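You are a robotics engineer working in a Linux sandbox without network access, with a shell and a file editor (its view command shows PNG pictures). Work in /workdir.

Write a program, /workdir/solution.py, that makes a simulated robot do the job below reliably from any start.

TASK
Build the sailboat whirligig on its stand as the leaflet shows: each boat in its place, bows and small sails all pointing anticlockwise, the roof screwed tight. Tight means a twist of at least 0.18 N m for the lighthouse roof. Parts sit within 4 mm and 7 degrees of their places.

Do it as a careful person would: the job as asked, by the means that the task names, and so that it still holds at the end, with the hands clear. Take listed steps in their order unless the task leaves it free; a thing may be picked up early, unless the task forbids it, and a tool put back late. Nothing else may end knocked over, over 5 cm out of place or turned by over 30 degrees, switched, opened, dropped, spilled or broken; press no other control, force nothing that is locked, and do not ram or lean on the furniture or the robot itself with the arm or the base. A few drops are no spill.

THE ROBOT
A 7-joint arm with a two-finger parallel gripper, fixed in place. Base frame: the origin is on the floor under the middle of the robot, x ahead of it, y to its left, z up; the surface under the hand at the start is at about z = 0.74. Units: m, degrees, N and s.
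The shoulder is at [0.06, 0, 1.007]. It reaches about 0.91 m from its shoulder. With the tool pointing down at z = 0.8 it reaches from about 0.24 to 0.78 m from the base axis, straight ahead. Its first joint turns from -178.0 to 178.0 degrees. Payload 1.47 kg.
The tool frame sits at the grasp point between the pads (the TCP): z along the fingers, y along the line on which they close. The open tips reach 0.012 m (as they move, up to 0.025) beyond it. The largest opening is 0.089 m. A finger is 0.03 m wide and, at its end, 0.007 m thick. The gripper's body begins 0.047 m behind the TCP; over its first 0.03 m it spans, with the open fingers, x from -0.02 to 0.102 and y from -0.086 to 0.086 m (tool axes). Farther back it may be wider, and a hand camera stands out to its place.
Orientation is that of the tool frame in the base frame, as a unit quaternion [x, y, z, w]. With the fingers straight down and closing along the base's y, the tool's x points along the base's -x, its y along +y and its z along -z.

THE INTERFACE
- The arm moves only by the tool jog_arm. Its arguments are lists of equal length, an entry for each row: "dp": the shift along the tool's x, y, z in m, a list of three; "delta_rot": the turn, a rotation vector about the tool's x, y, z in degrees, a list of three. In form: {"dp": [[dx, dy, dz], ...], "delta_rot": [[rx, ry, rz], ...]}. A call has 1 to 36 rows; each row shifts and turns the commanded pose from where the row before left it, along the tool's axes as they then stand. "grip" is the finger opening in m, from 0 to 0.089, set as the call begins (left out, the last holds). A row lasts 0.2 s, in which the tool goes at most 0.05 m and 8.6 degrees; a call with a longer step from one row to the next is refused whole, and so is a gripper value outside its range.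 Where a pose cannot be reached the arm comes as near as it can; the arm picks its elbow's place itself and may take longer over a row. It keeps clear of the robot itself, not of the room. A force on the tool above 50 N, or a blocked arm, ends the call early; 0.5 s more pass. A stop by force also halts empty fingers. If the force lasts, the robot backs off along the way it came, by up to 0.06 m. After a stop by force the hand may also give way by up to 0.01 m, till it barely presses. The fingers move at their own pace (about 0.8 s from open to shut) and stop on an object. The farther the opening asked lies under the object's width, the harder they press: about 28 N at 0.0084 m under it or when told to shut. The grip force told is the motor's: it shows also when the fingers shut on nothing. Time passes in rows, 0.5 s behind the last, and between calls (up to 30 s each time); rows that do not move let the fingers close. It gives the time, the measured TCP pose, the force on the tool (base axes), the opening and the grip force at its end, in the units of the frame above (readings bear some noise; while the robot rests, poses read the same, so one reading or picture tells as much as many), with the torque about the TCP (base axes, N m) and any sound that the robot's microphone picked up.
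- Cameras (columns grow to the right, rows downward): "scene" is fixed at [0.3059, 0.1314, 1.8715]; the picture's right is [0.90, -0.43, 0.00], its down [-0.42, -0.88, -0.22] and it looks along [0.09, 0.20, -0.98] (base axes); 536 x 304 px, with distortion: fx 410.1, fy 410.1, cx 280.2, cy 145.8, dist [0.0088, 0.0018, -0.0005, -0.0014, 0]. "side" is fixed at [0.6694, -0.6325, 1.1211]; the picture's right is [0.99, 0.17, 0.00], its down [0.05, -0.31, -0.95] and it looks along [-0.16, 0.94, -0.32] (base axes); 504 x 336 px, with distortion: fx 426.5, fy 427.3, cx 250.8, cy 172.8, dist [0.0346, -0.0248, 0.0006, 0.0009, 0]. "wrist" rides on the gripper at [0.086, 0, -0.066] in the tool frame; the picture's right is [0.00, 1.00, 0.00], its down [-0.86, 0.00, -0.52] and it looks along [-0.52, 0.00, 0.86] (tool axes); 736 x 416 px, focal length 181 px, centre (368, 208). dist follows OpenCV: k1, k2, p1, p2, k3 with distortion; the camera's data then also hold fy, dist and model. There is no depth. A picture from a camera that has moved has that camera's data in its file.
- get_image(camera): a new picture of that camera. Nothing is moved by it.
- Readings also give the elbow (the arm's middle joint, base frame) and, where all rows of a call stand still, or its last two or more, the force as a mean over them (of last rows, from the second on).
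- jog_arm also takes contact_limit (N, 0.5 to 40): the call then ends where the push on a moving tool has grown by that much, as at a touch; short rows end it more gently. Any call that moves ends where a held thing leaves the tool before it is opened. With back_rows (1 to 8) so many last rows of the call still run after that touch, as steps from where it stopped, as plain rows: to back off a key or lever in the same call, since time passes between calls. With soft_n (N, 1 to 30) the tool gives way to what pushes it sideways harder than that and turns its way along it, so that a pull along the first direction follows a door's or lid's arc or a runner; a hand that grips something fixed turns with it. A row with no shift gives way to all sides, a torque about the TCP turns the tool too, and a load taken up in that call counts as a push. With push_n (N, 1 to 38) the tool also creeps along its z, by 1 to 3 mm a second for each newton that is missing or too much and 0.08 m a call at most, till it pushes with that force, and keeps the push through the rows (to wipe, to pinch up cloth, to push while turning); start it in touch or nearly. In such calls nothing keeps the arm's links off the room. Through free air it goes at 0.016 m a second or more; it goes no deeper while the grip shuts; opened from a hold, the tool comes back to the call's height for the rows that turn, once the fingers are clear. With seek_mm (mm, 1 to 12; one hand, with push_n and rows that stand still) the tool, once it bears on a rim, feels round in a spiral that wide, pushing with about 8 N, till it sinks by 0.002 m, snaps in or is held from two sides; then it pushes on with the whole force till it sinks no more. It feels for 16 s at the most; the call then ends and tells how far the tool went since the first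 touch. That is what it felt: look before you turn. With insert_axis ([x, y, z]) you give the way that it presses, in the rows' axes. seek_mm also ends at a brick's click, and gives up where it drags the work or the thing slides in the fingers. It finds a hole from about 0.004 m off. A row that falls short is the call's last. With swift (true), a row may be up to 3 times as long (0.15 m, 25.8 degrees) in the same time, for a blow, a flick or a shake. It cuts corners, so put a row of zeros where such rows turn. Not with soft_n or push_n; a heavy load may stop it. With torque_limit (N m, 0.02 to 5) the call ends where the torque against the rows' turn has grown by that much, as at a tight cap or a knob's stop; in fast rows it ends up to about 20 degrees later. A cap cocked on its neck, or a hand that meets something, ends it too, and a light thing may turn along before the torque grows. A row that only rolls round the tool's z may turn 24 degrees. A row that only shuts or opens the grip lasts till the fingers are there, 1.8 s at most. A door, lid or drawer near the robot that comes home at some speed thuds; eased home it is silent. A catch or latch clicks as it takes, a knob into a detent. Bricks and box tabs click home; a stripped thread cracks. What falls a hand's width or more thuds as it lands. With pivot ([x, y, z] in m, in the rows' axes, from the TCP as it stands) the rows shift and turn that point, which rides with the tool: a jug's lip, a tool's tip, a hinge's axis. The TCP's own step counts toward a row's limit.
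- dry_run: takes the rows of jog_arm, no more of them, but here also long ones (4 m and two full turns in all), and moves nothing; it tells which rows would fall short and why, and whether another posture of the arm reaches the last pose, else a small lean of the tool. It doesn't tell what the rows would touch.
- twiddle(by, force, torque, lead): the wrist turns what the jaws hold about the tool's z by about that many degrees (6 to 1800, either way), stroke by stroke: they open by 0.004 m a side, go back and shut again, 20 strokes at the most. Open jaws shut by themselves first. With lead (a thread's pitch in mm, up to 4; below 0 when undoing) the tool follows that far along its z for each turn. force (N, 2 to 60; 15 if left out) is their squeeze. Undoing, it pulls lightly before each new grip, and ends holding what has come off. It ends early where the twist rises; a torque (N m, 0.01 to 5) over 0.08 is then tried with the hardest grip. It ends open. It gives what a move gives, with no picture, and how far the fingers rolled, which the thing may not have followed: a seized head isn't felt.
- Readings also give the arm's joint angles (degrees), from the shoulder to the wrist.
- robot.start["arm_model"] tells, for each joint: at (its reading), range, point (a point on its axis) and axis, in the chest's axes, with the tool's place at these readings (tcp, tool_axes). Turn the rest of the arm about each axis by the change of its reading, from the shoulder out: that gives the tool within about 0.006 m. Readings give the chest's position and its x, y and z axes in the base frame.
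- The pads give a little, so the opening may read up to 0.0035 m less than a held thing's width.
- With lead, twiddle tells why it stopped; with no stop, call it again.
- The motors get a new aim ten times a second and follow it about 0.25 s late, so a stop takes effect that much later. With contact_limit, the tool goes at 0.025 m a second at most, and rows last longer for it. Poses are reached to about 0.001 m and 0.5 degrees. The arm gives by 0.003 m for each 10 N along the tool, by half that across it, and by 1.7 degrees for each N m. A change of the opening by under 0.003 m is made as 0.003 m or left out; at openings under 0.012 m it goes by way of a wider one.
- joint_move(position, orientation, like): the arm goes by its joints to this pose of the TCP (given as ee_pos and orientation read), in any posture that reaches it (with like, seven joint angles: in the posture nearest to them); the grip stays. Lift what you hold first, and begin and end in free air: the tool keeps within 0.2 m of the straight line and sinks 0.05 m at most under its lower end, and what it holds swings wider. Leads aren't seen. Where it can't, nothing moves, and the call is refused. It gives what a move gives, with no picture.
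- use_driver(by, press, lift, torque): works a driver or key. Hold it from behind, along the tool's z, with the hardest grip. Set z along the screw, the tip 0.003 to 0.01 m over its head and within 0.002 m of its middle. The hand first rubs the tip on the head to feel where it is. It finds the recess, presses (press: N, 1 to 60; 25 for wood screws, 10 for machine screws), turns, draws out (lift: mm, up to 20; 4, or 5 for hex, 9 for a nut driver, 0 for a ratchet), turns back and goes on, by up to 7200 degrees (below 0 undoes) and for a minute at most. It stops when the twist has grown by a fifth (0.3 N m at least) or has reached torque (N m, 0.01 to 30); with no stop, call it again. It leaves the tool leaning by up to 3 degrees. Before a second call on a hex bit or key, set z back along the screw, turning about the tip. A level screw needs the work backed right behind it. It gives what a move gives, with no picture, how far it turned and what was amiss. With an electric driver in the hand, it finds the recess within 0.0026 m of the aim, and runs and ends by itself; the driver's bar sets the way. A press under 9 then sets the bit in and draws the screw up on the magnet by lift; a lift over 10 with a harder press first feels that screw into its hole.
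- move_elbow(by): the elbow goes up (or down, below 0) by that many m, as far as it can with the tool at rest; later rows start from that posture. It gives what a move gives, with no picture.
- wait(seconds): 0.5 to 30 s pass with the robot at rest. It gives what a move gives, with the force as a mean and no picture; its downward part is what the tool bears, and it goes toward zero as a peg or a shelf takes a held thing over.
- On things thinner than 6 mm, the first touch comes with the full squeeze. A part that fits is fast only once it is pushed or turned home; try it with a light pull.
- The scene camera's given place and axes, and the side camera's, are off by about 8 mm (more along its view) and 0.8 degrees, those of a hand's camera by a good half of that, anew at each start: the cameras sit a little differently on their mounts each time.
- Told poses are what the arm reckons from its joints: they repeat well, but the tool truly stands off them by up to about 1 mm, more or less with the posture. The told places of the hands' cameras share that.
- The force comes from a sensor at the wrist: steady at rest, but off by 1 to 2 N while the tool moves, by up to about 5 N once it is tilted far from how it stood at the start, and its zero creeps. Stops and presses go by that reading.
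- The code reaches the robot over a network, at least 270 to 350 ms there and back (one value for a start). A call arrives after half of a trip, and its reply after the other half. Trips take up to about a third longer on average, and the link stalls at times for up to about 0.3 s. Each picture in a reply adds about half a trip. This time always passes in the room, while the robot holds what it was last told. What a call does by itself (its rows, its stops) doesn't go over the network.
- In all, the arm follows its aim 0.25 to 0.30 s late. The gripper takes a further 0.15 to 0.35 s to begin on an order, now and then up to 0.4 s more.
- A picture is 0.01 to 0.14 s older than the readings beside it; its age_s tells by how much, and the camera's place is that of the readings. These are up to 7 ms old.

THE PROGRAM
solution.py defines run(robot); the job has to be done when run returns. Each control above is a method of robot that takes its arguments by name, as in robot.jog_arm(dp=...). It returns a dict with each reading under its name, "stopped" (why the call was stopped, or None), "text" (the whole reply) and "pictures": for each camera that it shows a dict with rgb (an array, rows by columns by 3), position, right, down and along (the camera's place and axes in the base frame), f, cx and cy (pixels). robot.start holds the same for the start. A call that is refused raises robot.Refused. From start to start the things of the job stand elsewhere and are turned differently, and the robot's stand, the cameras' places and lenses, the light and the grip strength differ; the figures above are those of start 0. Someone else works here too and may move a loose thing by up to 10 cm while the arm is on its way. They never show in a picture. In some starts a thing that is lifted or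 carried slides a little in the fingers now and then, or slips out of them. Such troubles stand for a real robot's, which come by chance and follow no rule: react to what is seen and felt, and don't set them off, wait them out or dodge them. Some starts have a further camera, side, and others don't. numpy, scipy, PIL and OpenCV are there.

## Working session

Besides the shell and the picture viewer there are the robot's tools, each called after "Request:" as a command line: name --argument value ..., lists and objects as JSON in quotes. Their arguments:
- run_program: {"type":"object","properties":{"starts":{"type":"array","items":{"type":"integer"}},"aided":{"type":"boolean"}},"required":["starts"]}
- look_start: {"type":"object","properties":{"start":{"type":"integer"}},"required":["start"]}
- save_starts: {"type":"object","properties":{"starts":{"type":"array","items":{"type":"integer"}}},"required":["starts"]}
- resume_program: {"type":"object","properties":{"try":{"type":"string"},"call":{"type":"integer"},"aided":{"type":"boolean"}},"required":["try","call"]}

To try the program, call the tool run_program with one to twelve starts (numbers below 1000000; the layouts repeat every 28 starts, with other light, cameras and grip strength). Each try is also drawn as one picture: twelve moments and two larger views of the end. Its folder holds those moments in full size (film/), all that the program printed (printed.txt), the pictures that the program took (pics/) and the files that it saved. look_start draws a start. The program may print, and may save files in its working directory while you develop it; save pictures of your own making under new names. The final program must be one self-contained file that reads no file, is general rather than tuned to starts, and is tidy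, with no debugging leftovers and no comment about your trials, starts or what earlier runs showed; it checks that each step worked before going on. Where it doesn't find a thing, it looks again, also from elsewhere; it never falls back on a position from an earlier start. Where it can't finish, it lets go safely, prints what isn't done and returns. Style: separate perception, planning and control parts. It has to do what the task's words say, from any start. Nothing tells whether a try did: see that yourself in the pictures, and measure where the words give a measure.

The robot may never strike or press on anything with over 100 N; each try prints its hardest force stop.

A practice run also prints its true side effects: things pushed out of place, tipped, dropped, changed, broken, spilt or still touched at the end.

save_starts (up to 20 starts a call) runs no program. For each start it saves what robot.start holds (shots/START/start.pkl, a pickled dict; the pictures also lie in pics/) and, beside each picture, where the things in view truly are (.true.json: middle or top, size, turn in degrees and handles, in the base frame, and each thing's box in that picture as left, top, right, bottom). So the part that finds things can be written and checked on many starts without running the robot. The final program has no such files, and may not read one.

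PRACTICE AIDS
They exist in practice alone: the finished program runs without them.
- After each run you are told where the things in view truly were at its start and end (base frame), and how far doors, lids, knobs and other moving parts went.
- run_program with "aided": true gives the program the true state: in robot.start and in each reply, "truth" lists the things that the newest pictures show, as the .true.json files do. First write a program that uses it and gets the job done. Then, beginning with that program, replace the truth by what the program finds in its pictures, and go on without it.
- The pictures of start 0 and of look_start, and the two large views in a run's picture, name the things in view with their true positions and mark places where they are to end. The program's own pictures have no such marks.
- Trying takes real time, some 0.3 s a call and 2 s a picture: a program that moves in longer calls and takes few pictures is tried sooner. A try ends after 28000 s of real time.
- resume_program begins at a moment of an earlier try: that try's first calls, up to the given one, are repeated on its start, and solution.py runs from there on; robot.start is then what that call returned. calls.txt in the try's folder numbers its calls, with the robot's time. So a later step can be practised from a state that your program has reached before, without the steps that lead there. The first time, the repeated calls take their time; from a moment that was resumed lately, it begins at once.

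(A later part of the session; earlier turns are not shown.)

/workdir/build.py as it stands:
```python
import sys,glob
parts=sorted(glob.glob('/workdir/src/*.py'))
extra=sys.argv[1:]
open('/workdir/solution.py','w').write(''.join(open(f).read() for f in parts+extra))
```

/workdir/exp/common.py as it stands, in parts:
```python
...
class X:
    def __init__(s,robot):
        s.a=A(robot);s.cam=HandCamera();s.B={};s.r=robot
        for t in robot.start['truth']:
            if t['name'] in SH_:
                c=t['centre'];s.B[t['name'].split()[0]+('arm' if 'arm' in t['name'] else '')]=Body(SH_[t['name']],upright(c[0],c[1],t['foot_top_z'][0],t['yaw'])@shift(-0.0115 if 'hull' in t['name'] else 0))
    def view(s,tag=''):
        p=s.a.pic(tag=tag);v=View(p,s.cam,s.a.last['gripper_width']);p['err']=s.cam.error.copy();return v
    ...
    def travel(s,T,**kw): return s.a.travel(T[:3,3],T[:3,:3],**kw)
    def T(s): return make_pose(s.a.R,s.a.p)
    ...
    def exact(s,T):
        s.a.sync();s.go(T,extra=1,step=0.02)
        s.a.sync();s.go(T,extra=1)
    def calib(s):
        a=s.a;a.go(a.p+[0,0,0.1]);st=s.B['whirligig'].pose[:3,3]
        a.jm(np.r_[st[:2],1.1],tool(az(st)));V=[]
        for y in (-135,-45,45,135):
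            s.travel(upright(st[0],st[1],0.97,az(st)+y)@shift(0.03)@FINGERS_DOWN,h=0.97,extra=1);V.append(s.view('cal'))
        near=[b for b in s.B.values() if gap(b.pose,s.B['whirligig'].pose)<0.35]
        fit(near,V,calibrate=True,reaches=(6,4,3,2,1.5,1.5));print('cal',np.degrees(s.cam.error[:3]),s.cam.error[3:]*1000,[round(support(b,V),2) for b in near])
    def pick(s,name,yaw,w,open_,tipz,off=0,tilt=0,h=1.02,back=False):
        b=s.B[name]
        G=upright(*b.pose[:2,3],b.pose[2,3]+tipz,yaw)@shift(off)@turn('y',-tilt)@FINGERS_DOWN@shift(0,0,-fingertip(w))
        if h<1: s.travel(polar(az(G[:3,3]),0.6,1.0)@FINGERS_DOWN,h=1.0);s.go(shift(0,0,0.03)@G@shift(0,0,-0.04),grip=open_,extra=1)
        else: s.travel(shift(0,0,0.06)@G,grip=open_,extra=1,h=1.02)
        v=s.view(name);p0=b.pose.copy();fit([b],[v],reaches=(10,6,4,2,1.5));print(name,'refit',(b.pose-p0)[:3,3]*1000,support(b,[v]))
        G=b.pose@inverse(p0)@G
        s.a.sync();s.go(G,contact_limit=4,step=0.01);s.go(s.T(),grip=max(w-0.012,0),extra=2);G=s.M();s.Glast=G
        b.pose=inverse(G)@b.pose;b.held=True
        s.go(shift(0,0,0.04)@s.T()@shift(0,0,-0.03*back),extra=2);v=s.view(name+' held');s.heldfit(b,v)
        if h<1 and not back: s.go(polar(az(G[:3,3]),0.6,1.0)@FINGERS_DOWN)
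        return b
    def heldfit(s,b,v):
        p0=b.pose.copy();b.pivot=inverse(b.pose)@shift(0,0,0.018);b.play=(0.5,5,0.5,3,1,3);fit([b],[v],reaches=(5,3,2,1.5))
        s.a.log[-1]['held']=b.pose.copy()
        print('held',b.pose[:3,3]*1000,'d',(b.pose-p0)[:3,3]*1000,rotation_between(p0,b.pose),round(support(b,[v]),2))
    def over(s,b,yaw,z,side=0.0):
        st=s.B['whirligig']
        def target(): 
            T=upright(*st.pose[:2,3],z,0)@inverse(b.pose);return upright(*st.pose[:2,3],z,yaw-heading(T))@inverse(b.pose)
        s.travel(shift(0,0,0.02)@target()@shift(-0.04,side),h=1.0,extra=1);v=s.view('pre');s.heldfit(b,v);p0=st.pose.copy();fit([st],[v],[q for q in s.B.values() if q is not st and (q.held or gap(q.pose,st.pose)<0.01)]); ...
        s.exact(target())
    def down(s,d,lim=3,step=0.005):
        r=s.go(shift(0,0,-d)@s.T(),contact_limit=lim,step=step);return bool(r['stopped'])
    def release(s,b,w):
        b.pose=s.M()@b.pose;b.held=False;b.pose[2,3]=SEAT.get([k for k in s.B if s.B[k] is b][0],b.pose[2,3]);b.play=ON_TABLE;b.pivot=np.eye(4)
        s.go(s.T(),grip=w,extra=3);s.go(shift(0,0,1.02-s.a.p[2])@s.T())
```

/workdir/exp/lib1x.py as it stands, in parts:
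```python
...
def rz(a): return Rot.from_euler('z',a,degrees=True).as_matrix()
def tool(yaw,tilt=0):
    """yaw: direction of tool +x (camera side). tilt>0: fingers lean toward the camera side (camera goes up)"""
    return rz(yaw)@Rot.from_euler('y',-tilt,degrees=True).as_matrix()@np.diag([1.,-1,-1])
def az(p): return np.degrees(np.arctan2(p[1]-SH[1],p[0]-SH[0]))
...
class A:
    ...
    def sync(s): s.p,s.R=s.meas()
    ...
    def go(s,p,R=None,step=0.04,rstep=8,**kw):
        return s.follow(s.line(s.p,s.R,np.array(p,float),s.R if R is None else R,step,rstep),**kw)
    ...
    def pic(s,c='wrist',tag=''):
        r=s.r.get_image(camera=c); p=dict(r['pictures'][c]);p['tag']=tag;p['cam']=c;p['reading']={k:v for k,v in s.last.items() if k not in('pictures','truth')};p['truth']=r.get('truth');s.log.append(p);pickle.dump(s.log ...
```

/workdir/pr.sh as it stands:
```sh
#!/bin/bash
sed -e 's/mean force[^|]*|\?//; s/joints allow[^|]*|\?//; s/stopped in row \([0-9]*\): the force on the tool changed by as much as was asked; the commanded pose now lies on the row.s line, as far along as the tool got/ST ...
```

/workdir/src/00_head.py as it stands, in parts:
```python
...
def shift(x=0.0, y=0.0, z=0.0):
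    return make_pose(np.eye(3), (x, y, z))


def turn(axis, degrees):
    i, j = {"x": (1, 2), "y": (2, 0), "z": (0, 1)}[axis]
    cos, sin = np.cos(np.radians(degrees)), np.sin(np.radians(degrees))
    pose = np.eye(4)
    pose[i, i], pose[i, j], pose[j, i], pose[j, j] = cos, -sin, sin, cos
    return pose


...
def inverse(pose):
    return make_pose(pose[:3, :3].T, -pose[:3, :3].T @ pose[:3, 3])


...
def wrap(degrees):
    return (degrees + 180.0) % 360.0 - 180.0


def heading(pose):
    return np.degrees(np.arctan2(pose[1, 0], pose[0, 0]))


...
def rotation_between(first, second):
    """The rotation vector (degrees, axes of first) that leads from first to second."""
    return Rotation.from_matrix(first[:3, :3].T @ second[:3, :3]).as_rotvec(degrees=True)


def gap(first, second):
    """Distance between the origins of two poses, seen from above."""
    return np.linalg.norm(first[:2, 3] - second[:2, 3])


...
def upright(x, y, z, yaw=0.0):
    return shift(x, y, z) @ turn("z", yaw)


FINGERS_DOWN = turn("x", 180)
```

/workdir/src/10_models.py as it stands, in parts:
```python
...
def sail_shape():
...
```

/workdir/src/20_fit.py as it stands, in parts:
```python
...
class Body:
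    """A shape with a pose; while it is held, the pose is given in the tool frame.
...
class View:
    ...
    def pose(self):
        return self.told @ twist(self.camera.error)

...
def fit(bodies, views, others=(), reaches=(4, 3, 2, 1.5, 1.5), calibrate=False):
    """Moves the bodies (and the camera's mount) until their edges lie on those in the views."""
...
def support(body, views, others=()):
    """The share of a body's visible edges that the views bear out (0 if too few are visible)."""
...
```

View /workdir/v/a.png

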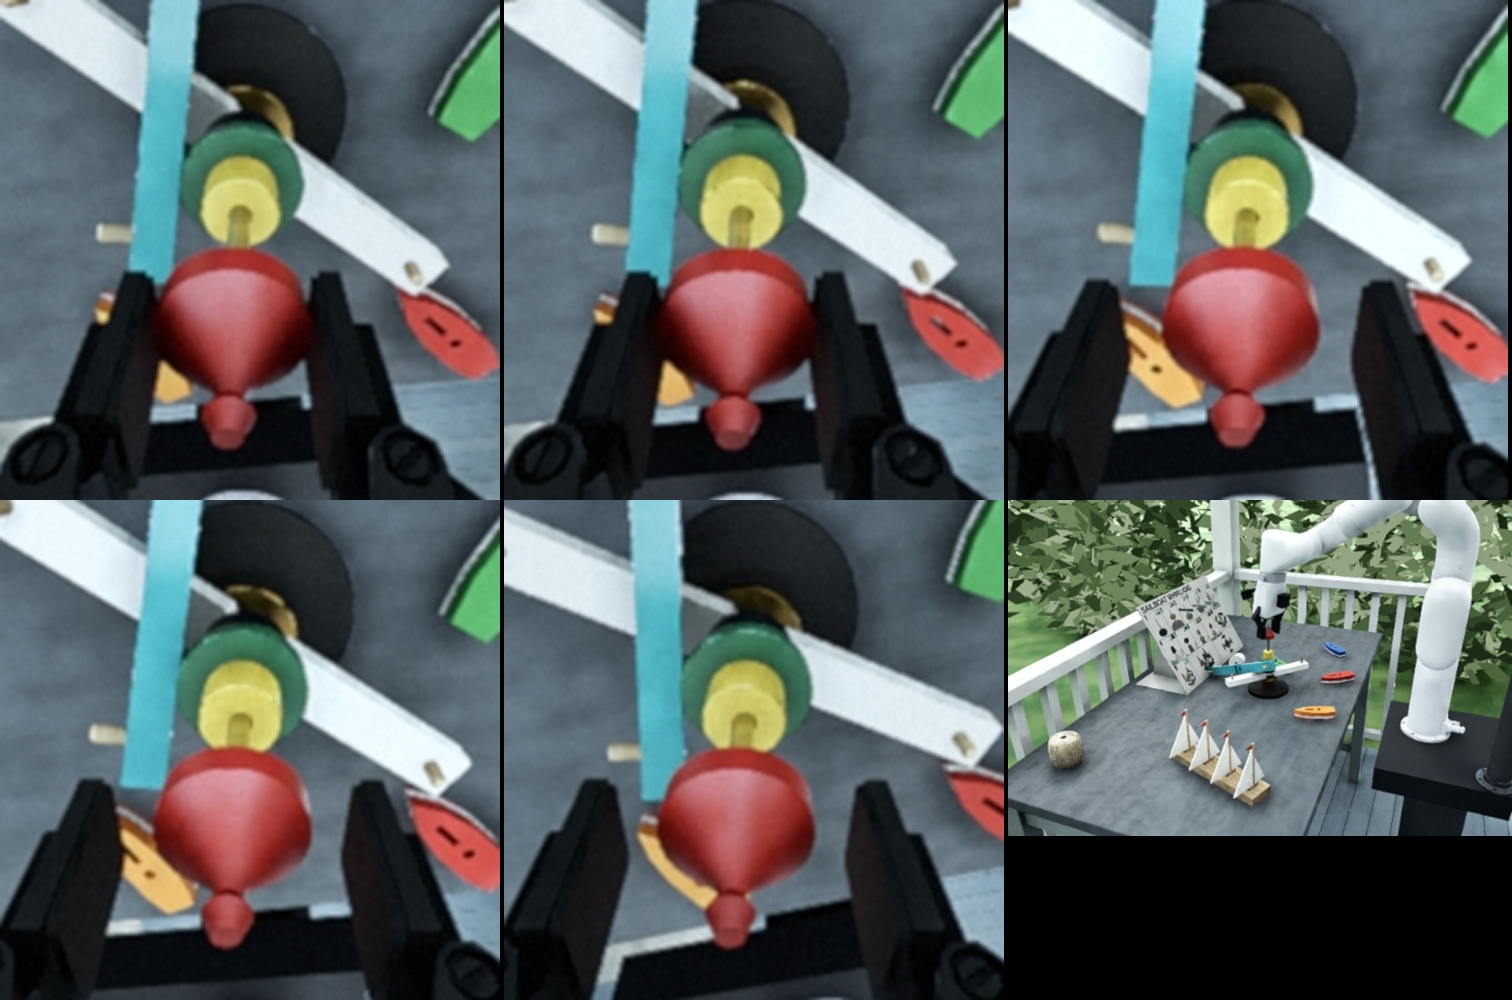

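```bash
cd /workdir && cat runs/008_start15/calls.txt | tail -10; cat > exp/e3.py <<'E'
def run(robot):
    a=A(robot)
    a.go([0.5325,-0.0696,0.9432],tool(-15),extra=2);a.go(a.p,grip=0.028,extra=4)
    for k in range(25):
        a.go(a.p,rz(-1.5)@a.R,extra=3)
        if abs(a.last['ft_torque'][2])>1.2: break
    a.go(a.p,grip=0.06,extra=4)
E
python3 build.py exp/lib1x.py exp/e3.py
```

```text
151 417.3 s get_image
152 471.4 s twiddle
153 471.8 s get_image
154 472.2 s get_image
155 526.8 s twiddle
156 527.1 s get_image
157 527.6 s get_image
158 541.6 s twiddle
159 541.9 s get_image
160 542.4 s get_image
```

Request:
resume_program --try "008_start15" --call 158 --aided true

```text
start 15: the program ran to its end; ended at 589 s after 28 calls; force stops 0; side effects: none; picture: runs/009_start15/film.png
truly, at the start (base frame, m): whirligig stand middle [0.533, -0.07, 0.834], turned 22.0 degrees; brass bearing disc middle [0.686, -0.073, 0.744], turned -6.0 degrees; teal cross arm middle [0.432, 0.132, 0.756], turned -8.0 degrees; white cross arm middle [0.56, 0.243, 0.756], turned 7.0 degrees; red boat hull middle [0.343, -0.2, 0.752], turned 39.0 degrees; wooden sail middle [0.4, 0.414, 0.81], turned -110.0 degrees; blue boat hull middle [0.406, -0.432, 0.752], turned -41.0 degrees; wooden sail middle [0.466, 0.39, 0.81], turned -110.0 degrees; orange boat hull middle [0.354, 0.039, 0.752], turned 21.0 degrees; wooden sail middle [0.532, 0.366, 0.81], turned -110.0 degrees; green boat hull middle [0.555, -0.23, 0.752], turned -37.0 degrees; wooden sail middle [0.598, 0.342, 0.81], turned -110.0 degrees; white tower piece middle [0.592, -0.364, 0.762], turned 13.0 degrees; black tower piece middle [0.496, -0.554, 0.757], turned 15.0 degrees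; gallery disc middle [0.415, -0.301, 0.744], turned -99.0 degrees; lantern bead middle [0.654, -0.255, 0.751], turned 54.0 degrees
truly, at the end (base frame, m): whirligig stand middle [0.533, -0.07, 0.834], turned 22.0 degrees; brass bearing disc middle [0.533, -0.069, 0.784], turned 0.0 degrees; teal cross arm middle [0.627, -0.055, 0.803], turned -19.0 degrees; white cross arm middle [0.533, -0.07, 0.804], turned -130.0 degrees; red boat hull middle [0.343, -0.2, 0.752], turned 39.0 degrees; wooden sail middle [0.4, 0.414, 0.81], turned -110.0 degrees; blue boat hull middle [0.406, -0.432, 0.752], turned -41.0 degrees; wooden sail middle [0.466, 0.39, 0.81], turned -110.0 degrees; orange boat hull middle [0.354, 0.039, 0.752], turned 21.0 degrees; wooden sail middle [0.532, 0.366, 0.81], turned -110.0 degrees; green boat hull middle [0.555, -0.23, 0.752], turned -37.0 degrees; wooden sail middle [0.598, 0.342, 0.81], turned -110.0 degrees; white tower piece middle [0.69, -0.19, 0.764], turned 6.0 degrees; black tower piece middle [0.533, -0.07, 0.823], turned 67.0 degrees; gallery disc middle [0.533, -0.07, 0.845], turned -74.0 degrees; lantern bead middle [0.533, -0.07, 0.861], turned 68.0 degrees
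 0.0398 27.9 [-3, 3, -5, 118, 0, 59, 33] mean force: [-0.06, -0.76, -0.5]|joints allow a turn about the tool's z of: [140.0, -200.0]|stops so far: 1, the hardest at 66 N
go [ 0.5325 -0.0696  0.9432] err [0.1 0.4 0. ] [-0.3  -0.13  1.05] None t 576.6 F [0.1, -1.0, -0.6] [0.11, 0.03, 0.42] w 0.0398 28.3 [-3, 3, -6, 118, 0, 59, 34] mean force: [0.07, -0.92, -0.64]|joints allow a turn about the tool's z of: [140.0, -210.0]|stops so far: 1, the hardest at 66 N
go [ 0.5325 -0.0696  0.9432] err [0.1 0.4 0. ] [-0.3  -0.12  0.84] None t 578.2 F [-0.1, -0.9, -0.6] [0.09, 0.0, 0.38] w 0.0398 28.0 [-3, 3, -6, 118, 0, 59, 36] mean force: [-0.14, -0.9, -0.54]|joints allow a turn about the tool's z of: [140.0, -210.0]|stops so far: 1, the hardest at 66 N
go [ 0.5325 -0.0696  0.9432] err [0.1 0.5 0. ] [-0.3  -0.12  0.85] None t 579.9 F [-0.1, -0.6, -0.6] [0.09, 0.01, 0.34] w 0.0398 28.1 [-3, 3, -6, 118, 0, 59, 37] mean force: [0.03, -0.74, -0.65]|joints allow a turn about the tool's z of: [130.0, -210.0]|stops so far: 1, the hardest at 66 N
go [ 0.5325 -0.0696  0.9432] err [0.1 0.5 0. ] [-0.3  -0.12  0.97] None t 581.5 F [-0.1, -0.6, -0.6] [0.09, -0.01, 0.29] w 0.0402 27.4 [-3, 3, -6, 118, 0, 59, 39] mean force: [-0.14, -0.71, -0.63]|joints allow a turn about the tool's z of: [130.0, -210.0]|stops so far: 1, the hardest at 66 N
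go [ 0.5325 -0.0696  0.9432] err [0.1 0.5 0. ] [-0.3  -0.11  0.83] None t 583.1 F [-0.1, -0.4, -0.7] [0.06, -0.01, 0.26] w 0.0402 27.9 [-3, 3, -6, 118, 0, 59, 40] mean force: [-0.11, -0.35, -0.68]|joints allow a turn about the tool's z of: [130.0, -210.0]|stops so far: 1, the hardest at 66 N
go [ 0.5325 -0.0696  0.9432] err [0.1 0.5 0. ] [-0.2  -0.16  0.43] None t 584.8 F [-0.4, -0.5, -0.4] [0.1, -0.03, 0.24] w 0.0402 27.8 [-3, 3, -6, 118, 0, 59, 42] mean force: [-0.18, -0.51, -0.64]|joints allow a turn about the tool's z of: [130.0, -210.0]|stops so far: 1, the hardest at 66 N
go [ 0.5325 -0.0696  0.9432] err [0.  0.6 0. ] [-0.2  -0.15  0.55] None t 586.4 F [-0.1, -0.2, -0.7] [0.05, 0.01, 0.23] w 0.0402 28.0 [-3, 3, -6, 118, 0, 59, 44] mean force: [-0.08, -0.35, -0.73]|joints allow a turn about the tool's z of: [130.0, -220.0]|stops so far: 1, the hardest at 66 N
go [ 0.5325 -0.0696  0.9432] err [0.1 0.6 0. ] [-0.2  -0.15  0.04] None t 588.6 F [0.0, -0.4, -0.8] [0.05, 0.01, 0.01] w 0.0601 0.1 [-3, 3, -6, 118, 0, 59, 44] mean force: [0.02, -0.35, -0.73]|joints allow a turn about the tool's z of: [130.0, -220.0]|stops so far: 1, the hardest at 66 N
```

```bash
cd /workdir && ./pr.sh 009 | sed -e 's/stops so far: 1, the hardest at 66 N//' | cut -c28-200
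```

```text
] err [ 0.1 -0.5 -0.3] [-0.06 -0.45  0.3 ] None t 543.1 F [-0.1, -0.5, -0.6] [0.09, -0.01, 0.01] w 0.0585 0.0 [-4, 3, -5, 118, 0, 59, 6] 
] err [ 0.1 -0.2 -0.1] [-0.04 -0.34  0.18] None t 545.5 F [0.2, 0.6, -0.1] [0.09, -0.02, -0.01] w 0.0398 28.2 [-4, 3, -5, 118, 0, 59, 6] 
] err [ 0.1 -0.1 -0.1] [-0.15 -0.21  0.29] None t 547.1 F [0.2, -0.2, -0.4] [0.09, 0.0, 0.11] w 0.0398 27.9 [-3, 3, -5, 118, 0, 59, 8] 
] err [ 0.1 -0.1 -0.1] [-0.15 -0.21  0.62] None t 548.8 F [0.1, -0.5, -0.7] [0.09, 0.01, 0.19] w 0.0398 27.8 [-3, 3, -5, 118, 0, 59, 9] 
] err [ 0.1 -0.1 -0.1] [-0.15 -0.21  0.74] None t 550.4 F [0.2, -0.8, -0.8] [0.07, 0.03, 0.32] w 0.0398 28.0 [-3, 3, -5, 118, 0, 59, 10] 
] err [ 0.1 -0.1 -0.1] [-0.18 -0.32  0.72] None t 552.0 F [0.0, -0.8, -0.5] [0.06, 0.01, 0.39] w 0.0398 28.0 [-3, 3, -5, 118, 0, 59, 12] 
] err [ 0.2  0.  -0.1] [-0.27 -0.18  0.82] None t 553.7 F [-0.1, -1.0, -0.8] [0.14, -0.04, 0.31] w 0.0398 27.7 [-3, 3, -5, 118, 0, 59, 13] 
] err [ 0.2  0.  -0.2] [-0.27 -0.18  0.82] None t 555.3 F [0.0, -1.0, -1.0] [0.1, -0.01, 0.28] w 0.0402 28.1 [-3, 3, -5, 118, 0, 59, 15] 
] err [ 0.2  0.  -0.2] [-0.27 -0.17  0.54] None t 556.9 F [0.2, -0.8, -0.6] [0.11, -0.01, 0.3] w 0.0402 28.1 [-3, 3, -5, 118, 0, 59, 17] 
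] err [ 0.2  0.  -0.2] [-0.16 -0.2   0.65] None t 558.6 F [-0.2, -0.7, -0.7] [0.06, -0.02, 0.29] w 0.0402 28.0 [-3, 3, -5, 118, 0, 59, 18] 
] err [ 0.2  0.  -0.2] [-0.28 -0.17  0.84] None t 560.2 F [0.0, -0.6, -0.6] [0.07, -0.01, 0.28] w 0.0402 27.8 [-3, 3, -5, 118, 0, 59, 19] 
] err [ 0.2  0.  -0.2] [-0.28 -0.16  0.34] None t 561.9 F [0.0, -0.5, -0.6] [0.06, 0.0, 0.21] w 0.0402 28.1 [-3, 3, -5, 118, 0, 59, 21] 
] err [ 0.2  0.  -0.2] [-0.28 -0.16  0.65] None t 563.5 F [0.1, -0.8, -0.6] [0.09, 0.0, 0.23] w 0.0402 28.1 [-3, 3, -5, 118, 0, 59, 22] 
] err [ 0.2  0.  -0.2] [-0.28 -0.15  0.73] None t 565.1 F [0.1, -0.8, -0.6] [0.12, 0.0, 0.18] w 0.0398 27.9 [-3, 3, -5, 118, 0, 59, 24] 
] err [ 0.3  0.  -0.2] [-0.29 -0.15  0.2 ] None t 566.8 F [0.1, -0.5, -0.8] [0.09, 0.0, 0.06] w 0.0398 27.7 [-3, 3, -5, 118, 0, 59, 26] 
] err [ 0.3  0.  -0.2] [-0.29 -0.15  0.36] None t 568.4 F [-0.1, -0.5, -0.7] [0.08, 0.0, 0.1] w 0.0398 28.0 [-3, 3, -5, 118, 0, 59, 27] 
] err [0.2 0.3 0.1] [-0.29 -0.14  0.52] None t 570.0 F [0.0, -0.5, -0.5] [0.1, -0.01, 0.15] w 0.0398 28.0 [-3, 3, -5, 118, 0, 59, 29] 
] err [0.2 0.3 0.1] [-0.29 -0.14  0.46] None t 571.7 F [0.0, -0.6, -0.5] [0.08, 0.04, 0.24] w 0.0398 27.6 [-3, 3, -5, 118, 0, 59, 30] 
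] err [0.1 0.3 0. ] [-0.29 -0.14  0.51] None t 573.3 F [-0.3, -0.7, -0.6] [0.07, 0.0, 0.34] w 0.0394 27.7 [-3, 3, -5, 118, 0, 59, 32] 
] err [0.1 0.4 0. ] [-0.3  -0.13  0.89] None t 575.0 F [-0.2, -0.7, -0.5] [0.08, 0.0, 0.38] w 0.0398 27.9 [-3, 3, -5, 118, 0, 59, 33] 
] err [0.1 0.4 0. ] [-0.3  -0.13  1.05] None t 576.6 F [0.1, -1.0, -0.6] [0.11, 0.03, 0.42] w 0.0398 28.3 [-3, 3, -6, 118, 0, 59, 34] 
] err [0.1 0.4 0. ] [-0.3  -0.12  0.84] None t 578.2 F [-0.1, -0.9, -0.6] [0.09, 0.0, 0.38] w 0.0398 28.0 [-3, 3, -6, 118, 0, 59, 36] 
] err [0.1 0.5 0. ] [-0.3  -0.12  0.85] None t 579.9 F [-0.1, -0.6, -0.6] [0.09, 0.01, 0.34] w 0.0398 28.1 [-3, 3, -6, 118, 0, 59, 37] 
] err [0.1 0.5 0. ] [-0.3  -0.12  0.97] None t 581.5 F [-0.1, -0.6, -0.6] [0.09, -0.01, 0.29] w 0.0402 27.4 [-3, 3, -6, 118, 0, 59, 39] 
] err [0.1 0.5 0. ] [-0.3  -0.11  0.83] None t 583.1 F [-0.1, -0.4, -0.7] [0.06, -0.01, 0.26] w 0.0402 27.9 [-3, 3, -6, 118, 0, 59, 40] 
] err [0.1 0.5 0. ] [-0.2  -0.16  0.43] None t 584.8 F [-0.4, -0.5, -0.4] [0.1, -0.03, 0.24] w 0.0402 27.8 [-3, 3, -6, 118, 0, 59, 42] 
] err [0.  0.6 0. ] [-0.2  -0.15  0.55] None t 586.4 F [-0.1, -0.2, -0.7] [0.05, 0.01, 0.23] w 0.0402 28.0 [-3, 3, -6, 118, 0, 59, 44] 
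] err [0.1 0.6 0. ] [-0.2  -0.15  0.04] None t 588.6 F [0.0, -0.4, -0.8] [0.05, 0.01, 0.01] w 0.0601 0.1 [-3, 3, -6, 118, 0, 59, 44] 
```

```bash
cd /workdir && python3 - <<'E'
s=open('/workdir/exp/common.py').read()
s=s.replace("b.play=(0.5,5,0.5,3,1,3);fit([b],[v],reaches=(5,3,2,1.5))","b.play=(0,0,0,3,1,0);fit([b],[v],reaches=(3,2,1.5))")
s=s.replace("b.pivot=inverse(b.pose)@shift(0,0,0.018)","b.pivot=inverse(b.pose)@shift(0,0,0.018)")
s=s.replace("        s.a.log[-1]['held']=b.pose.copy()\n","        s.a.log[-1]['held']=b.pose.copy()\n")
s=s.replace("        b.pose=inverse(G)@b.pose;b.held=True\n","        G=s.view('closed').tool;b.pose=inverse(G)@b.pose;b.pose[1,3]=0;b.held=True\n")
s=s.replace("for t in robot.start['truth']:\n","for t in robot.start['truth']:\n            if 'sail' in t['name']: c=t['centre'];s.B['sail%d'%sum('sail' in k for k in s.B)]=Body(sail_shape(),upright(c[0],c[1],0.746,t['yaw'])@shift(0.012))\n")
s=s.replace("near=[b for b in s.B.values() if gap","near=[b for k,b in s.B.items() if 'sail' not in k and gap")
open('/workdir/exp/common.py','w').write(s)
E
cat > exp/e4.py <<'E'
def thread(x,goal,**kw):
    a=x.a
    d=a.p[2]-goal;R=a.R
    r=x.go(shift(0,0,-d)@x.T(),contact_limit=5,step=0.01,extra=2)
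    if r['stopped'] and a.p[2]-goal>0.004:
        x.go(x.T(),push_n=4,seek_mm=3,soft_n=10,extra=1);a.sync();a.go(a.p,R,extra=2)
def arm(x,name,A0,yaw):
    t=x.B[name];y=heading(t.pose);y=y if abs(wrap(y-A0))<90 else y+180
    b=x.pick(name,y,0.028,0.045,0.002);x.over(b,yaw,0.932,0.04);thread(x,0.884);x.view('deep');x.release(b,0.04);b.pose=upright(*b.pose[:2,3],0.788,heading(b.pose))
def cross(x,tag):
    v=x.view(tag);B=[x.B['tealarm'],x.B['whitearm']];P=[b.pose.copy() for b in B]
    for b in B: b.play=(0,2,5,1,1,1)
    fit(B,[v],[q for q in x.B.values() if q not in B and (q.held or gap(q.pose,B[0].pose)<0.2)],reaches=(6,4,2,1.5))
    for b,p in zip(B,P): print(tag,b.pose[:3,3],round(heading(b.pose),2),rotation_between(p,b.pose),round(support(b,[v],list(x.B.values())),2))
    return v
def run(robot):
    x=X(robot);a=x.a;x.calib();st=x.B['whirligig'].pose[:3,3];A0=az(st)
    b=x.pick('brass',az(x.B['brass'].pose[:3,3]),0.056,0.075,0.002)
    x.over(b,A0,0.932);thread(x,0.884);x.view('deep');x.release(b,0.07)
    arm(x,'tealarm',A0,A0-45);arm(x,'whitearm',A0,heading(x.B['tealarm'].pose)+90 if abs(wrap(heading(x.B['tealarm'].pose)-A0))<90 else heading(x.B['tealarm'].pose)-90)
    x.travel(upright(st[0],st[1],0.97,A0)@FINGERS_DOWN,h=0.97,extra=1);cross(x,'cross')
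    b=x.pick('white',az(x.B['white'].pose[:3,3]),0.046,0.07,0.03);x.over(b,A0,0.932);thread(x,0.884);x.release(b,0.06)
    b=x.pick('black',az(x.B['black'].pose[:3,3]),0.038,0.06,0.018,h=0.9);x.over(b,A0,0.932);thread(x,a.p[2]-0.081);x.release(b,0.06)
    b=x.pick('gallery',az(x.B['gallery'].pose[:3,3]),0.054,0.075,0.002);x.over(b,A0,0.932);thread(x,a.p[2]-0.046);x.release(b,0.07)
    b=x.pick('lantern',az(x.B['lantern'].pose[:3,3]),0.03,0.05,0.005);x.over(b,A0,0.932);thread(x,a.p[2]-0.037);x.release(b,0.05)
    x.travel(upright(st[0],st[1],0.97,A0)@FINGERS_DOWN,h=0.97,extra=1);cross(x,'cross');a.pic('side')
    for k,n in enumerate(['red','blue','orange','green']):
        def seat():
            arm_=x.B['whitearm' if k%2 else 'tealarm'];want=heading(x.B['tealarm'].pose)+90*k
            e=0 if abs(wrap(heading(arm_.pose)-want))<90 else 180
            return arm_.pose@turn('z',e)@shift(0.122,0,0.018)@turn('z',90)
        h=x.B[n];best=None
        for f in (0,180):
            c=max(abs(wrap(heading(h.pose)+f-az(h.pose[:3,3]))),abs(wrap(heading(seat())+f-az(seat()[:3,3]))))
            if best is None or c<best[0]: best=(c,f)
        b=x.pick(n,heading(h.pose)+best[1],0.036,0.055,0.006)
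        x.travel(shift(0,0,0.035)@seat()@inverse(b.pose)@shift(-0.05),h=1.02,extra=1);v=cross(x,'pre hull');x.heldfit(b,v)
        x.exact(shift(0,0,0.019)@seat()@inverse(b.pose));x.down(0.021,4);a.go(a.p,extra=3);x.view('hull down');x.release(b,0.046);cross(x,'after hull');a.pic('side')
E
python3 build.py exp/lib1x.py exp/common.py exp/e4.py
```

```text
(no output)
```

Request:
run_program --starts '[15]' --aided true

```text
start 15: the program ran to its end; ended at 372 s after 194 calls; force stops 0; side effects: none; picture: runs/010_start15/film.png
truly, at the start (base frame, m): whirligig stand middle [0.533, -0.07, 0.834], turned 22.0 degrees; brass bearing disc middle [0.686, -0.073, 0.744], turned -6.0 degrees; teal cross arm middle [0.432, 0.132, 0.756], turned -8.0 degrees; white cross arm middle [0.56, 0.243, 0.756], turned 7.0 degrees; red boat hull middle [0.343, -0.2, 0.752], turned 39.0 degrees; wooden sail middle [0.4, 0.414, 0.81], turned -110.0 degrees; blue boat hull middle [0.406, -0.432, 0.752], turned -41.0 degrees; wooden sail middle [0.466, 0.39, 0.81], turned -110.0 degrees; orange boat hull middle [0.354, 0.039, 0.752], turned 21.0 degrees; wooden sail middle [0.532, 0.366, 0.81], turned -110.0 degrees; green boat hull middle [0.555, -0.23, 0.752], turned -37.0 degrees; wooden sail middle [0.598, 0.342, 0.81], turned -110.0 degrees; white tower piece middle [0.592, -0.364, 0.762], turned 13.0 degrees; black tower piece middle [0.496, -0.554, 0.757], turned 15.0 degrees; gallery disc middle [0.415, -0.301, 0.744], turned -99.0 degrees; lantern bead middle [0.654, -0.255, 0.751], turned 54.0 degrees
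truly, at the end (base frame, m): whirligig stand middle [0.533, -0.07, 0.834], turned 22.0 degrees; brass bearing disc middle [0.532, -0.07, 0.784], turned -8.0 degrees; teal cross arm middle [0.532, -0.07, 0.805], turned -47.0 degrees; white cross arm middle [0.532, -0.07, 0.804], turned 43.0 degrees; red boat hull middle [0.554, -0.218, 0.776], turned -136.0 degrees; wooden sail middle [0.4, 0.414, 0.81], turned -110.0 degrees; blue boat hull middle [0.642, -0.01, 0.796], turned -56.0 degrees; wooden sail middle [0.466, 0.39, 0.81], turned -110.0 degrees; orange boat hull middle [0.441, 0.012, 0.813], turned -138.0 degrees; wooden sail middle [0.532, 0.366, 0.81], turned -110.0 degrees; green boat hull middle [0.556, -0.229, 0.752], turned -37.0 degrees; wooden sail middle [0.598, 0.342, 0.81], turned -110.0 degrees; white tower piece middle [0.533, -0.07, 0.829], turned 47.0 degrees; black tower piece middle [0.533, -0.07, 0.869], turned 59.0 degrees; gallery disc middle [0.533, -0.07, 0.891], turned -66.0 degrees; lantern bead middle [0.533, -0.07, 0.906], turned 71.0 degrees
1, 5.5] [-0.07, 0.1, -0.02] w 0.025 0.9 [-59, 29, 37, 112, -24, 47, 29] mean force: [-1.25, -0.92, 3.65]|joints allow a turn about the tool's z of: [160.0, -230.0]
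go [ 0.545  -0.2232  0.8498] err [-0.1  0.4 -0.3] [0. 0. 0.] None t 355.2 F [-0.1, -0.4, -0.6] [0.07, -0.01, 0.01] w 0.0246 0.1 [-60, 25, 39, 110, -20, 51, 26] mean force: [-0.03, -0.26, -0.34]|joints allow a turn about the tool's z of: [160.0, -230.0]
held [-0.0976 -0.0323 72.9605] d [ 0.824  -0.0323  0.    ] [-0. -0. -0.] 0.21
travel [ 0.41   -0.1165  0.9147] err [-0.6  0.2 -1.7] [-0.38 -0.02  0.15] None t 359.5 F [-0.2, -0.3, -0.5] [0.05, -0.03, 0.01] w 0.0246 0.2 [-63, -21, 43, 142, 17, 55, 15] joints allow a turn about the tool's z of: [190.0, -200.0]
pre hull [ 0.5321 -0.0708  0.789 ] -47.55 [-0.0002  0.1238 -0.0457] 0.98
pre hull [ 0.532  -0.0696  0.7885] 43.61 [0.0406 0.5347 0.3864] 0.85
held [-1.1995 -0.0658 72.9605] d [-1.1018 -0.0336  0.    ] [-0.  0. -0.] 0.07
go [ 0.4456 -0.1537  0.9001] err [ 0.3 -0.2  0.5] [ 0.1  -0.38 -0.24] None t 361.7 F [-0.3, -0.2, -0.2] [0.03, -0.04, -0.01] w 0.0246 0.1 [-69, -8, 47, 134, 6, 51, 20] joints allow a turn about the tool's z of: [190.0, -200.0]
go [ 0.4456 -0.1537  0.9001] err [ 0.4 -0.2  0.6] [0.28 0.3  0.27] None t 362.9 F [-0.2, -0.2, -0.2] [0.05, -0.03, 0.0] w 0.0246 0.0 [-69, -7, 47, 134, 6, 52, 21] joints allow a turn about the tool's z of: [190.0, -200.0]
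go [ 0.4456 -0.1537  0.8791] err [-0.1  0.3 -0.1] [0.28 0.3  0.27] None t 364.8 F [-0.2, 0.3, -0.7] [-0.02, -0.02, 0.0] w 0.0246 0.0 [-69, -4, 47, 136, 3, 48, 23] joints allow a turn about the tool's z of: [190.0, -200.0]
go [ 0.4456 -0.1537  0.8791] err [-0.   0.2  0.1] [0.28 0.3  0.27] None t 366.4 F [-0.3, -0.3, -0.3] [0.06, -0.03, 0.0] w 0.0246 0.0 [-69, -4, 47, 136, 3, 48, 23] mean force: [-0.22, -0.24, -0.33]|joints allow a turn about the tool's z of: [190.0, -200.0]
go [ 0.4456 -0.1537  0.8791] err [-0.   0.2  0.1] [0.28 0.3  0.27] None t 368.9 F [-0.3, -0.3, -0.4] [0.05, -0.03, 0.0] w 0.0464 0.1 [-69, -4, 47, 136, 3, 48, 23] mean force: [-0.22, -0.24, -0.39]|joints allow a turn about the tool's z of: [190.0, -200.0]
go [ 0.4456 -0.1537  1.02  ] err [-0.   1.  -0.3] [0.13 0.24 0.27] None t 370.6 F [0.0, -0.4, -0.7] [0.07, 0.0, 0.0] w 0.0464 0.1 [-69, -16, 43, 120, 10, 73, 16] joints allow a turn about the tool's z of: [200.0, -200.0]
after hull [ 0.5321 -0.0708  0.7891] -47.58 [ 0.     -0.0472 -0.0306] 0.97
after hull [ 0.5323 -0.0699  0.7885] 43.44 [-0.0005 -0.1114 -0.1656] 0.98
```

```bash
cd /workdir && ./pr.sh 010 | grep -v "^travel" | sed -e 's/; the commanded pose is now the measured one//; s/ \[[-0-9, ]*\] *$//' | awk '!/^go/ || /STOP|sank|since|heard|stopped/' | cut -c1-230; ./pr.sh 010 | sed -n '/^red refit/,/^blue refit/p' | grep ^go | cut -c1-170
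```

```text
jm [-8.  0.  0. 95.  0. 85.  0.] [ 0.533 -0.07   1.1  ] err [0.6 0.1 0. ] [0.13 0.22 0.04] None t 4.9 F [-0.1, 0.0, 0.1] [0.02, -0.02, 0.0] w 0.0889 0.2
cal [-0.093  -0.1477 -0.0497] [ 3.5714 -3.9883  2.3004] [np.float64(0.8), np.float64(0.82), np.float64(0.89), np.float64(0.85), np.float64(0.84), np.float64(0.85), np.float64(0.83), np.float64(0.84), np.float64(0.84), np.float64(0
brass refit [0.2828 0.2828 0.    ] 0.7788964240979295
held [-0.7111  0.1856 23.8432] d [0.5327 0.1856 0.    ] [ 0. -0.  0.] 0.7
held [-0.754   0.0895 23.8432] d [-0.0429 -0.0961  0.    ] [-0. -0. -0.] 0.7
stand [ 0.5338 -0.0698  0.74  ] [0.2766 0.1017 0.    ] 0.7697783959239778
tealarm refit [-1.2285  1.2019  0.    ] 0.8854269463895253
held [ 0.2724  0.1508 27.024 ] d [ 0.9069  0.1508 -0.    ] [-0.  0. -0.] 0.83
held [ 0.276   0.1097 27.024 ] d [ 0.0036 -0.0411 -0.    ] [-0.  0. -0.] 0.83
stand [ 0.533  -0.0695  0.74  ] [-0.7883  0.3067  0.    ] 0.7999215194895833
whitearm refit [-1.0841  0.9919  0.    ] 0.8632006237729064
held [-0.4573  0.0359 26.4345] d [0.5472 0.0359 0.    ] [ 0. -0. -0.] 0.94
held [-0.4136  0.0483 26.4345] d [0.0437 0.0124 0.    ] [-0.  0. -0.] 0.89
stand [ 0.5332 -0.07    0.74  ] [ 0.2771 -0.5282  0.    ] 0.7671584662504007
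cross [ 0.5337 -0.0692  0.7881] -53.4 [-0.0002 -0.4296  0.3664] 0.2
cross [ 0.5334 -0.0702  0.7883] 37.53 [0.0019 0.2184 1.5655] 0.31
white refit [-0.8517 -0.0578  0.    ] 0.7795255109853713
held [ 0.771   0.1901 53.4864] d [ 0.4902  0.1901 -0.    ] [-0. -0.  0.] 0.71
held [ 0.8468  0.3234 53.4864] d [ 0.0758  0.1332 -0.    ] [-0.  0.  0.] 0.65
stand [ 0.5329 -0.0701  0.74  ] [-0.3331 -0.085   0.    ] 0.5864916763274323
black refit [ 0.5675 -0.042   0.    ] 0.7922892046563197
held [ 0.3141  0.3254 42.6908] d [0.3731 0.3254 0.    ] [-0.  0. -0.] 0.72
held [ 0.7733  0.4731 42.6908] d [0.4592 0.1477 0.    ] [-0.  0. -0.] 0.59
stand [ 0.5334 -0.0698  0.74  ] [0.4819 0.2991 0.    ] 0.5064787056261046
gallery refit [-0.576  -0.2683  0.    ] 0.7155203844608103
held [-0.3609 -0.0167 23.4105] d [-0.2134 -0.0167  0.    ] [ 0.  0. -0.] 0.69
held [-0.307   0.0846 23.4105] d [0.0539 0.1013 0.    ] [-0.  0.  0.] 0.71
stand [ 0.533  -0.0702  0.74  ] [-0.3591 -0.3839  0.    ] 0.3535360423692893
go [ 0.5333 -0.0702  0.9094] err [ 0.4 -0.4 40.9] [-0.09  0.33  0.14] STOP2 t 200.0 F [0.0, -0.2, 0.1] [0.06, -0.01, 0.01] w 0.053 27.9 [-24, 3, 15, 116, -1, 61, 0] STOP2
go [ 0.5337 -0.0706  0.9503] err [  0.6   1.3 -40.8] [-0.01 -0.11 -0.  ] stopped in row 2: it sank and bears again, or is held from two sides t 209.1 F [-0.1, -0.2, 0.0] [0.06, -0.01, 0.0] w 0.053 27.9 [-23, 6, 15, 120, -2, 54, 1]
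lantern refit [-0.2287 -0.236   0.    ] 0.7920959749665251
held [-1.4418  0.2432 30.6387] d [-0.3792  0.2432  0.    ] [-0.  0.  0.] 0.78
held [-1.6297  0.4222 30.6387] d [-0.1879  0.1789  0.    ] [-0. -0.  0.] 0.74
stand [ 0.5335 -0.0703  0.74  ] [ 0.5061 -0.1217  0.    ] 0.34492693428225607
go [ 0.5352 -0.0701  0.9256] err [-0.1 -0.3 31.7] [-0.03 -0.08 -0.32] STOP2 t 235.3 F [-0.5, 0.0, -0.5] [0.08, 0.02, 0.01] w 0.0296 28.0 [-21, 3, 13, 116, -1, 62, 1] STOP2
go [ 0.5351 -0.0704  0.9573] err [-0.2 -0.5 -8.1] [0.47 0.19 0.  ] stopped in row 2: it sank and bears again, or is held from two sides t 239.4 F [-0.2, 0.4, 0.5] [0.06, 0.02, 0.0] w 0.0296 28.3 [-21, 3, 13, 116, 0, 61, 0] the too
cross [ 0.5339 -0.0693  0.7883] -53.4 [-0.0014  0.4551  0.0018] 0.2
cross [ 0.5343 -0.0713  0.7883] 39.45 [-0.0039 -0.3836  1.9212] 0.45
red refit [-0.4543 -0.2789  0.    ] 0.7377626703450247
held [-0.3121  0.3859 30.6422] d [ 0.5316  0.3859 -0.    ] [-0. -0. -0.] 0.69
pre hull [ 0.5337 -0.0692  0.7883] -53.02 [ 0.0002 -0.6623  0.3789] 0.13
pre hull [ 0.5343 -0.0708  0.7886] 40.41 [-0.001  -0.0863  0.9624] 0.9
held [-0.3428  0.0708 30.6422] d [-0.0307 -0.3151 -0.    ] [-0. -0. -0.] 0.76
after hull [ 0.5345 -0.0685  0.7881] -49.66 [0.0101 0.3975 3.3642] 0.49
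after hull [ 0.5343 -0.0725  0.7882] 40.05 [ 0.0039 -0.2752 -0.3632] 0.5
blue refit [ 1.0407 -0.6567  0.    ] 0.8006190769650469
held [-0.2969  0.1722 30.9107] d [ 0.5774  0.1722 -0.    ] [ 0. -0.  0.] 0.79
pre hull [ 0.5343 -0.0687  0.7885] -47.04 [-0.0112  0.0027  2.62  ] 0.95
pre hull [ 0.5344 -0.0723  0.7882] 39.31 [-0.0037  0.0993 -0.7429] 0.13
held [-0.8547  0.2271 30.9107] d [-0.5577  0.0549 -0.    ] [0. 0. 0.] 0.72
after hull [ 0.5339 -0.0698  0.789 ] -47.43 [-0.0012 -0.4531 -0.3933] 0.93
after hull [ 0.5327 -0.0703  0.7875] 41.38 [-0.0075  0.5969  2.0674] 0.45
orange refit [-1.1286  0.2941  0.    ] 0.7105462941808112
held [-0.3724  0.2148 30.5246] d [-0.2459  0.2148 -0.    ] [0. 0. 0.] 0.77
pre hull [ 0.5332 -0.0698  0.7891] -47.64 [ 0.      0.0967 -0.2114] 0.94
pre hull [ 0.5324 -0.0698  0.7879] 43.36 [-0.0016 -0.1679  1.9805] 0.94
held [-0.4748  0.0469 30.5246] d [-0.1024 -0.1679 -0.    ] [ 0. -0.  0.] 0.62
after hull [ 0.5324 -0.0706  0.789 ] -47.5 [-0.      0.1853  0.138 ] 0.95
after hull [ 0.5324 -0.07    0.7882] 43.22 [ 0.      0.2367 -0.1332] 0.91
green refit [-0.6605 -0.1973  0.    ] 0.5155067621677545
go [ 0.5459 -0.2229  0.7704] err [-0.9 -0.3 39.4] [ 0.18  0.18 -0.37] STOP3 t 350.8 F [-0.7, -0.2, 1.1] [0.09, -0.04, 0.01] w 0.0554 0.1 [-59, 30, 37, 112, -24, 47, 29] STOP3
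held [-0.0976 -0.0323 72.9605] d [ 0.824  -0.0323  0.    ] [-0. -0. -0.] 0.21
pre hull [ 0.5321 -0.0708  0.789 ] -47.55 [-0.0002  0.1238 -0.0457] 0.98
pre hull [ 0.532  -0.0696  0.7885] 43.61 [0.0406 0.5347 0.3864] 0.85
held [-1.1995 -0.0658 72.9605] d [-1.1018 -0.0336  0.    ] [-0.  0. -0.] 0.07
after hull [ 0.5321 -0.0708  0.7891] -47.58 [ 0.     -0.0472 -0.0306] 0.97
after hull [ 0.5323 -0.0699  0.7885] 43.44 [-0.0005 -0.1114 -0.1656] 0.98
go [ 0.3347 -0.2074  0.7704] err [0.2 0.6 0. ] [ 0.14  0.29 -0.01] None t 254.8 F [0.0, -0.3, 0.1] [0.05, 0.0, 0.01] w 0.0542 0.0 [-26, 1, -10, 155, 0, 24, -76] 
go [ 0.3347 -0.2074  0.7704] err [-0.   0.5  0.2] [ 0.44 -0.21 -0.12] None t 256.8 F [-0.4, -0.3, 0.3] [0.08, -0.03, 0.0] w 0.0359 27.6 [-27, 1, -10, 155, 2, 24, -77] 
go [ 0.3347 -0.2074  0.8104] err [-0.4 -0.2 -0.1] [ 0.44 -0.21 -0.12] None t 258.9 F [0.0, -0.2, -0.8] [0.03, -0.01, 0.01] w 0.0359 27.5 [-27, -7, -11, 154, -2, 33, -75] 
go [ 0.6068 -0.1662  0.8573] err [0.5 0.4 0.4] [-0.15 -0.08 -0.34] None t 266.1 F [-0.1, -0.7, -0.6] [0.11, -0.02, 0.0] w 0.0359 27.9 [-17, 25, 0, 102, 0, 52, -53] 
go [ 0.6068 -0.1662  0.8573] err [0.3 0.4 0.4] [-0.16 -0.08  0.13] None t 267.4 F [-0.1, -0.5, -0.6] [0.09, -0.02, 0.0] w 0.0359 27.9 [-17, 25, 0, 102, 0, 52, -54] 
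go [ 0.6068 -0.1662  0.8363] err [ 0.6 -0.5  0.8] [-0.12 -0.19  0.13] None t 269.2 F [0.2, -0.8, 0.9] [0.07, -0.05, 0.0] w 0.0359 28.3 [-17, 27, 0, 103, 0, 49, -54] 
go [ 0.6068 -0.1662  0.8363] err [ 0.4 -0.3  0.8] [-0.16 -0.08  0.13] None t 270.8 F [-0.2, -0.4, 0.5] [0.1, -0.03, 0.01] w 0.0359 28.1 [-17, 27, 0, 103, 0, 49, -54] 
go [ 0.6068 -0.1662  0.8363] err [ 0.4 -0.5 -0.1] [-0.12 -0.19  0.13] None t 273.4 F [-0.1, -0.4, 0.0] [0.06, -0.02, 0.01] w 0.0464 0.0 [-17, 27, 0, 103, 0, 49, -54] 
go [ 0.6068 -0.1662  1.02  ] err [-0.5 -0.4 -0.3] [-0.16 -0.08  0.13] None t 275.2 F [-0.1, -0.2, -0.7] [0.05, -0.03, 0.01] w 0.0464 0.0 [-17, 18, 0, 85, 0, 76, -54] 
```

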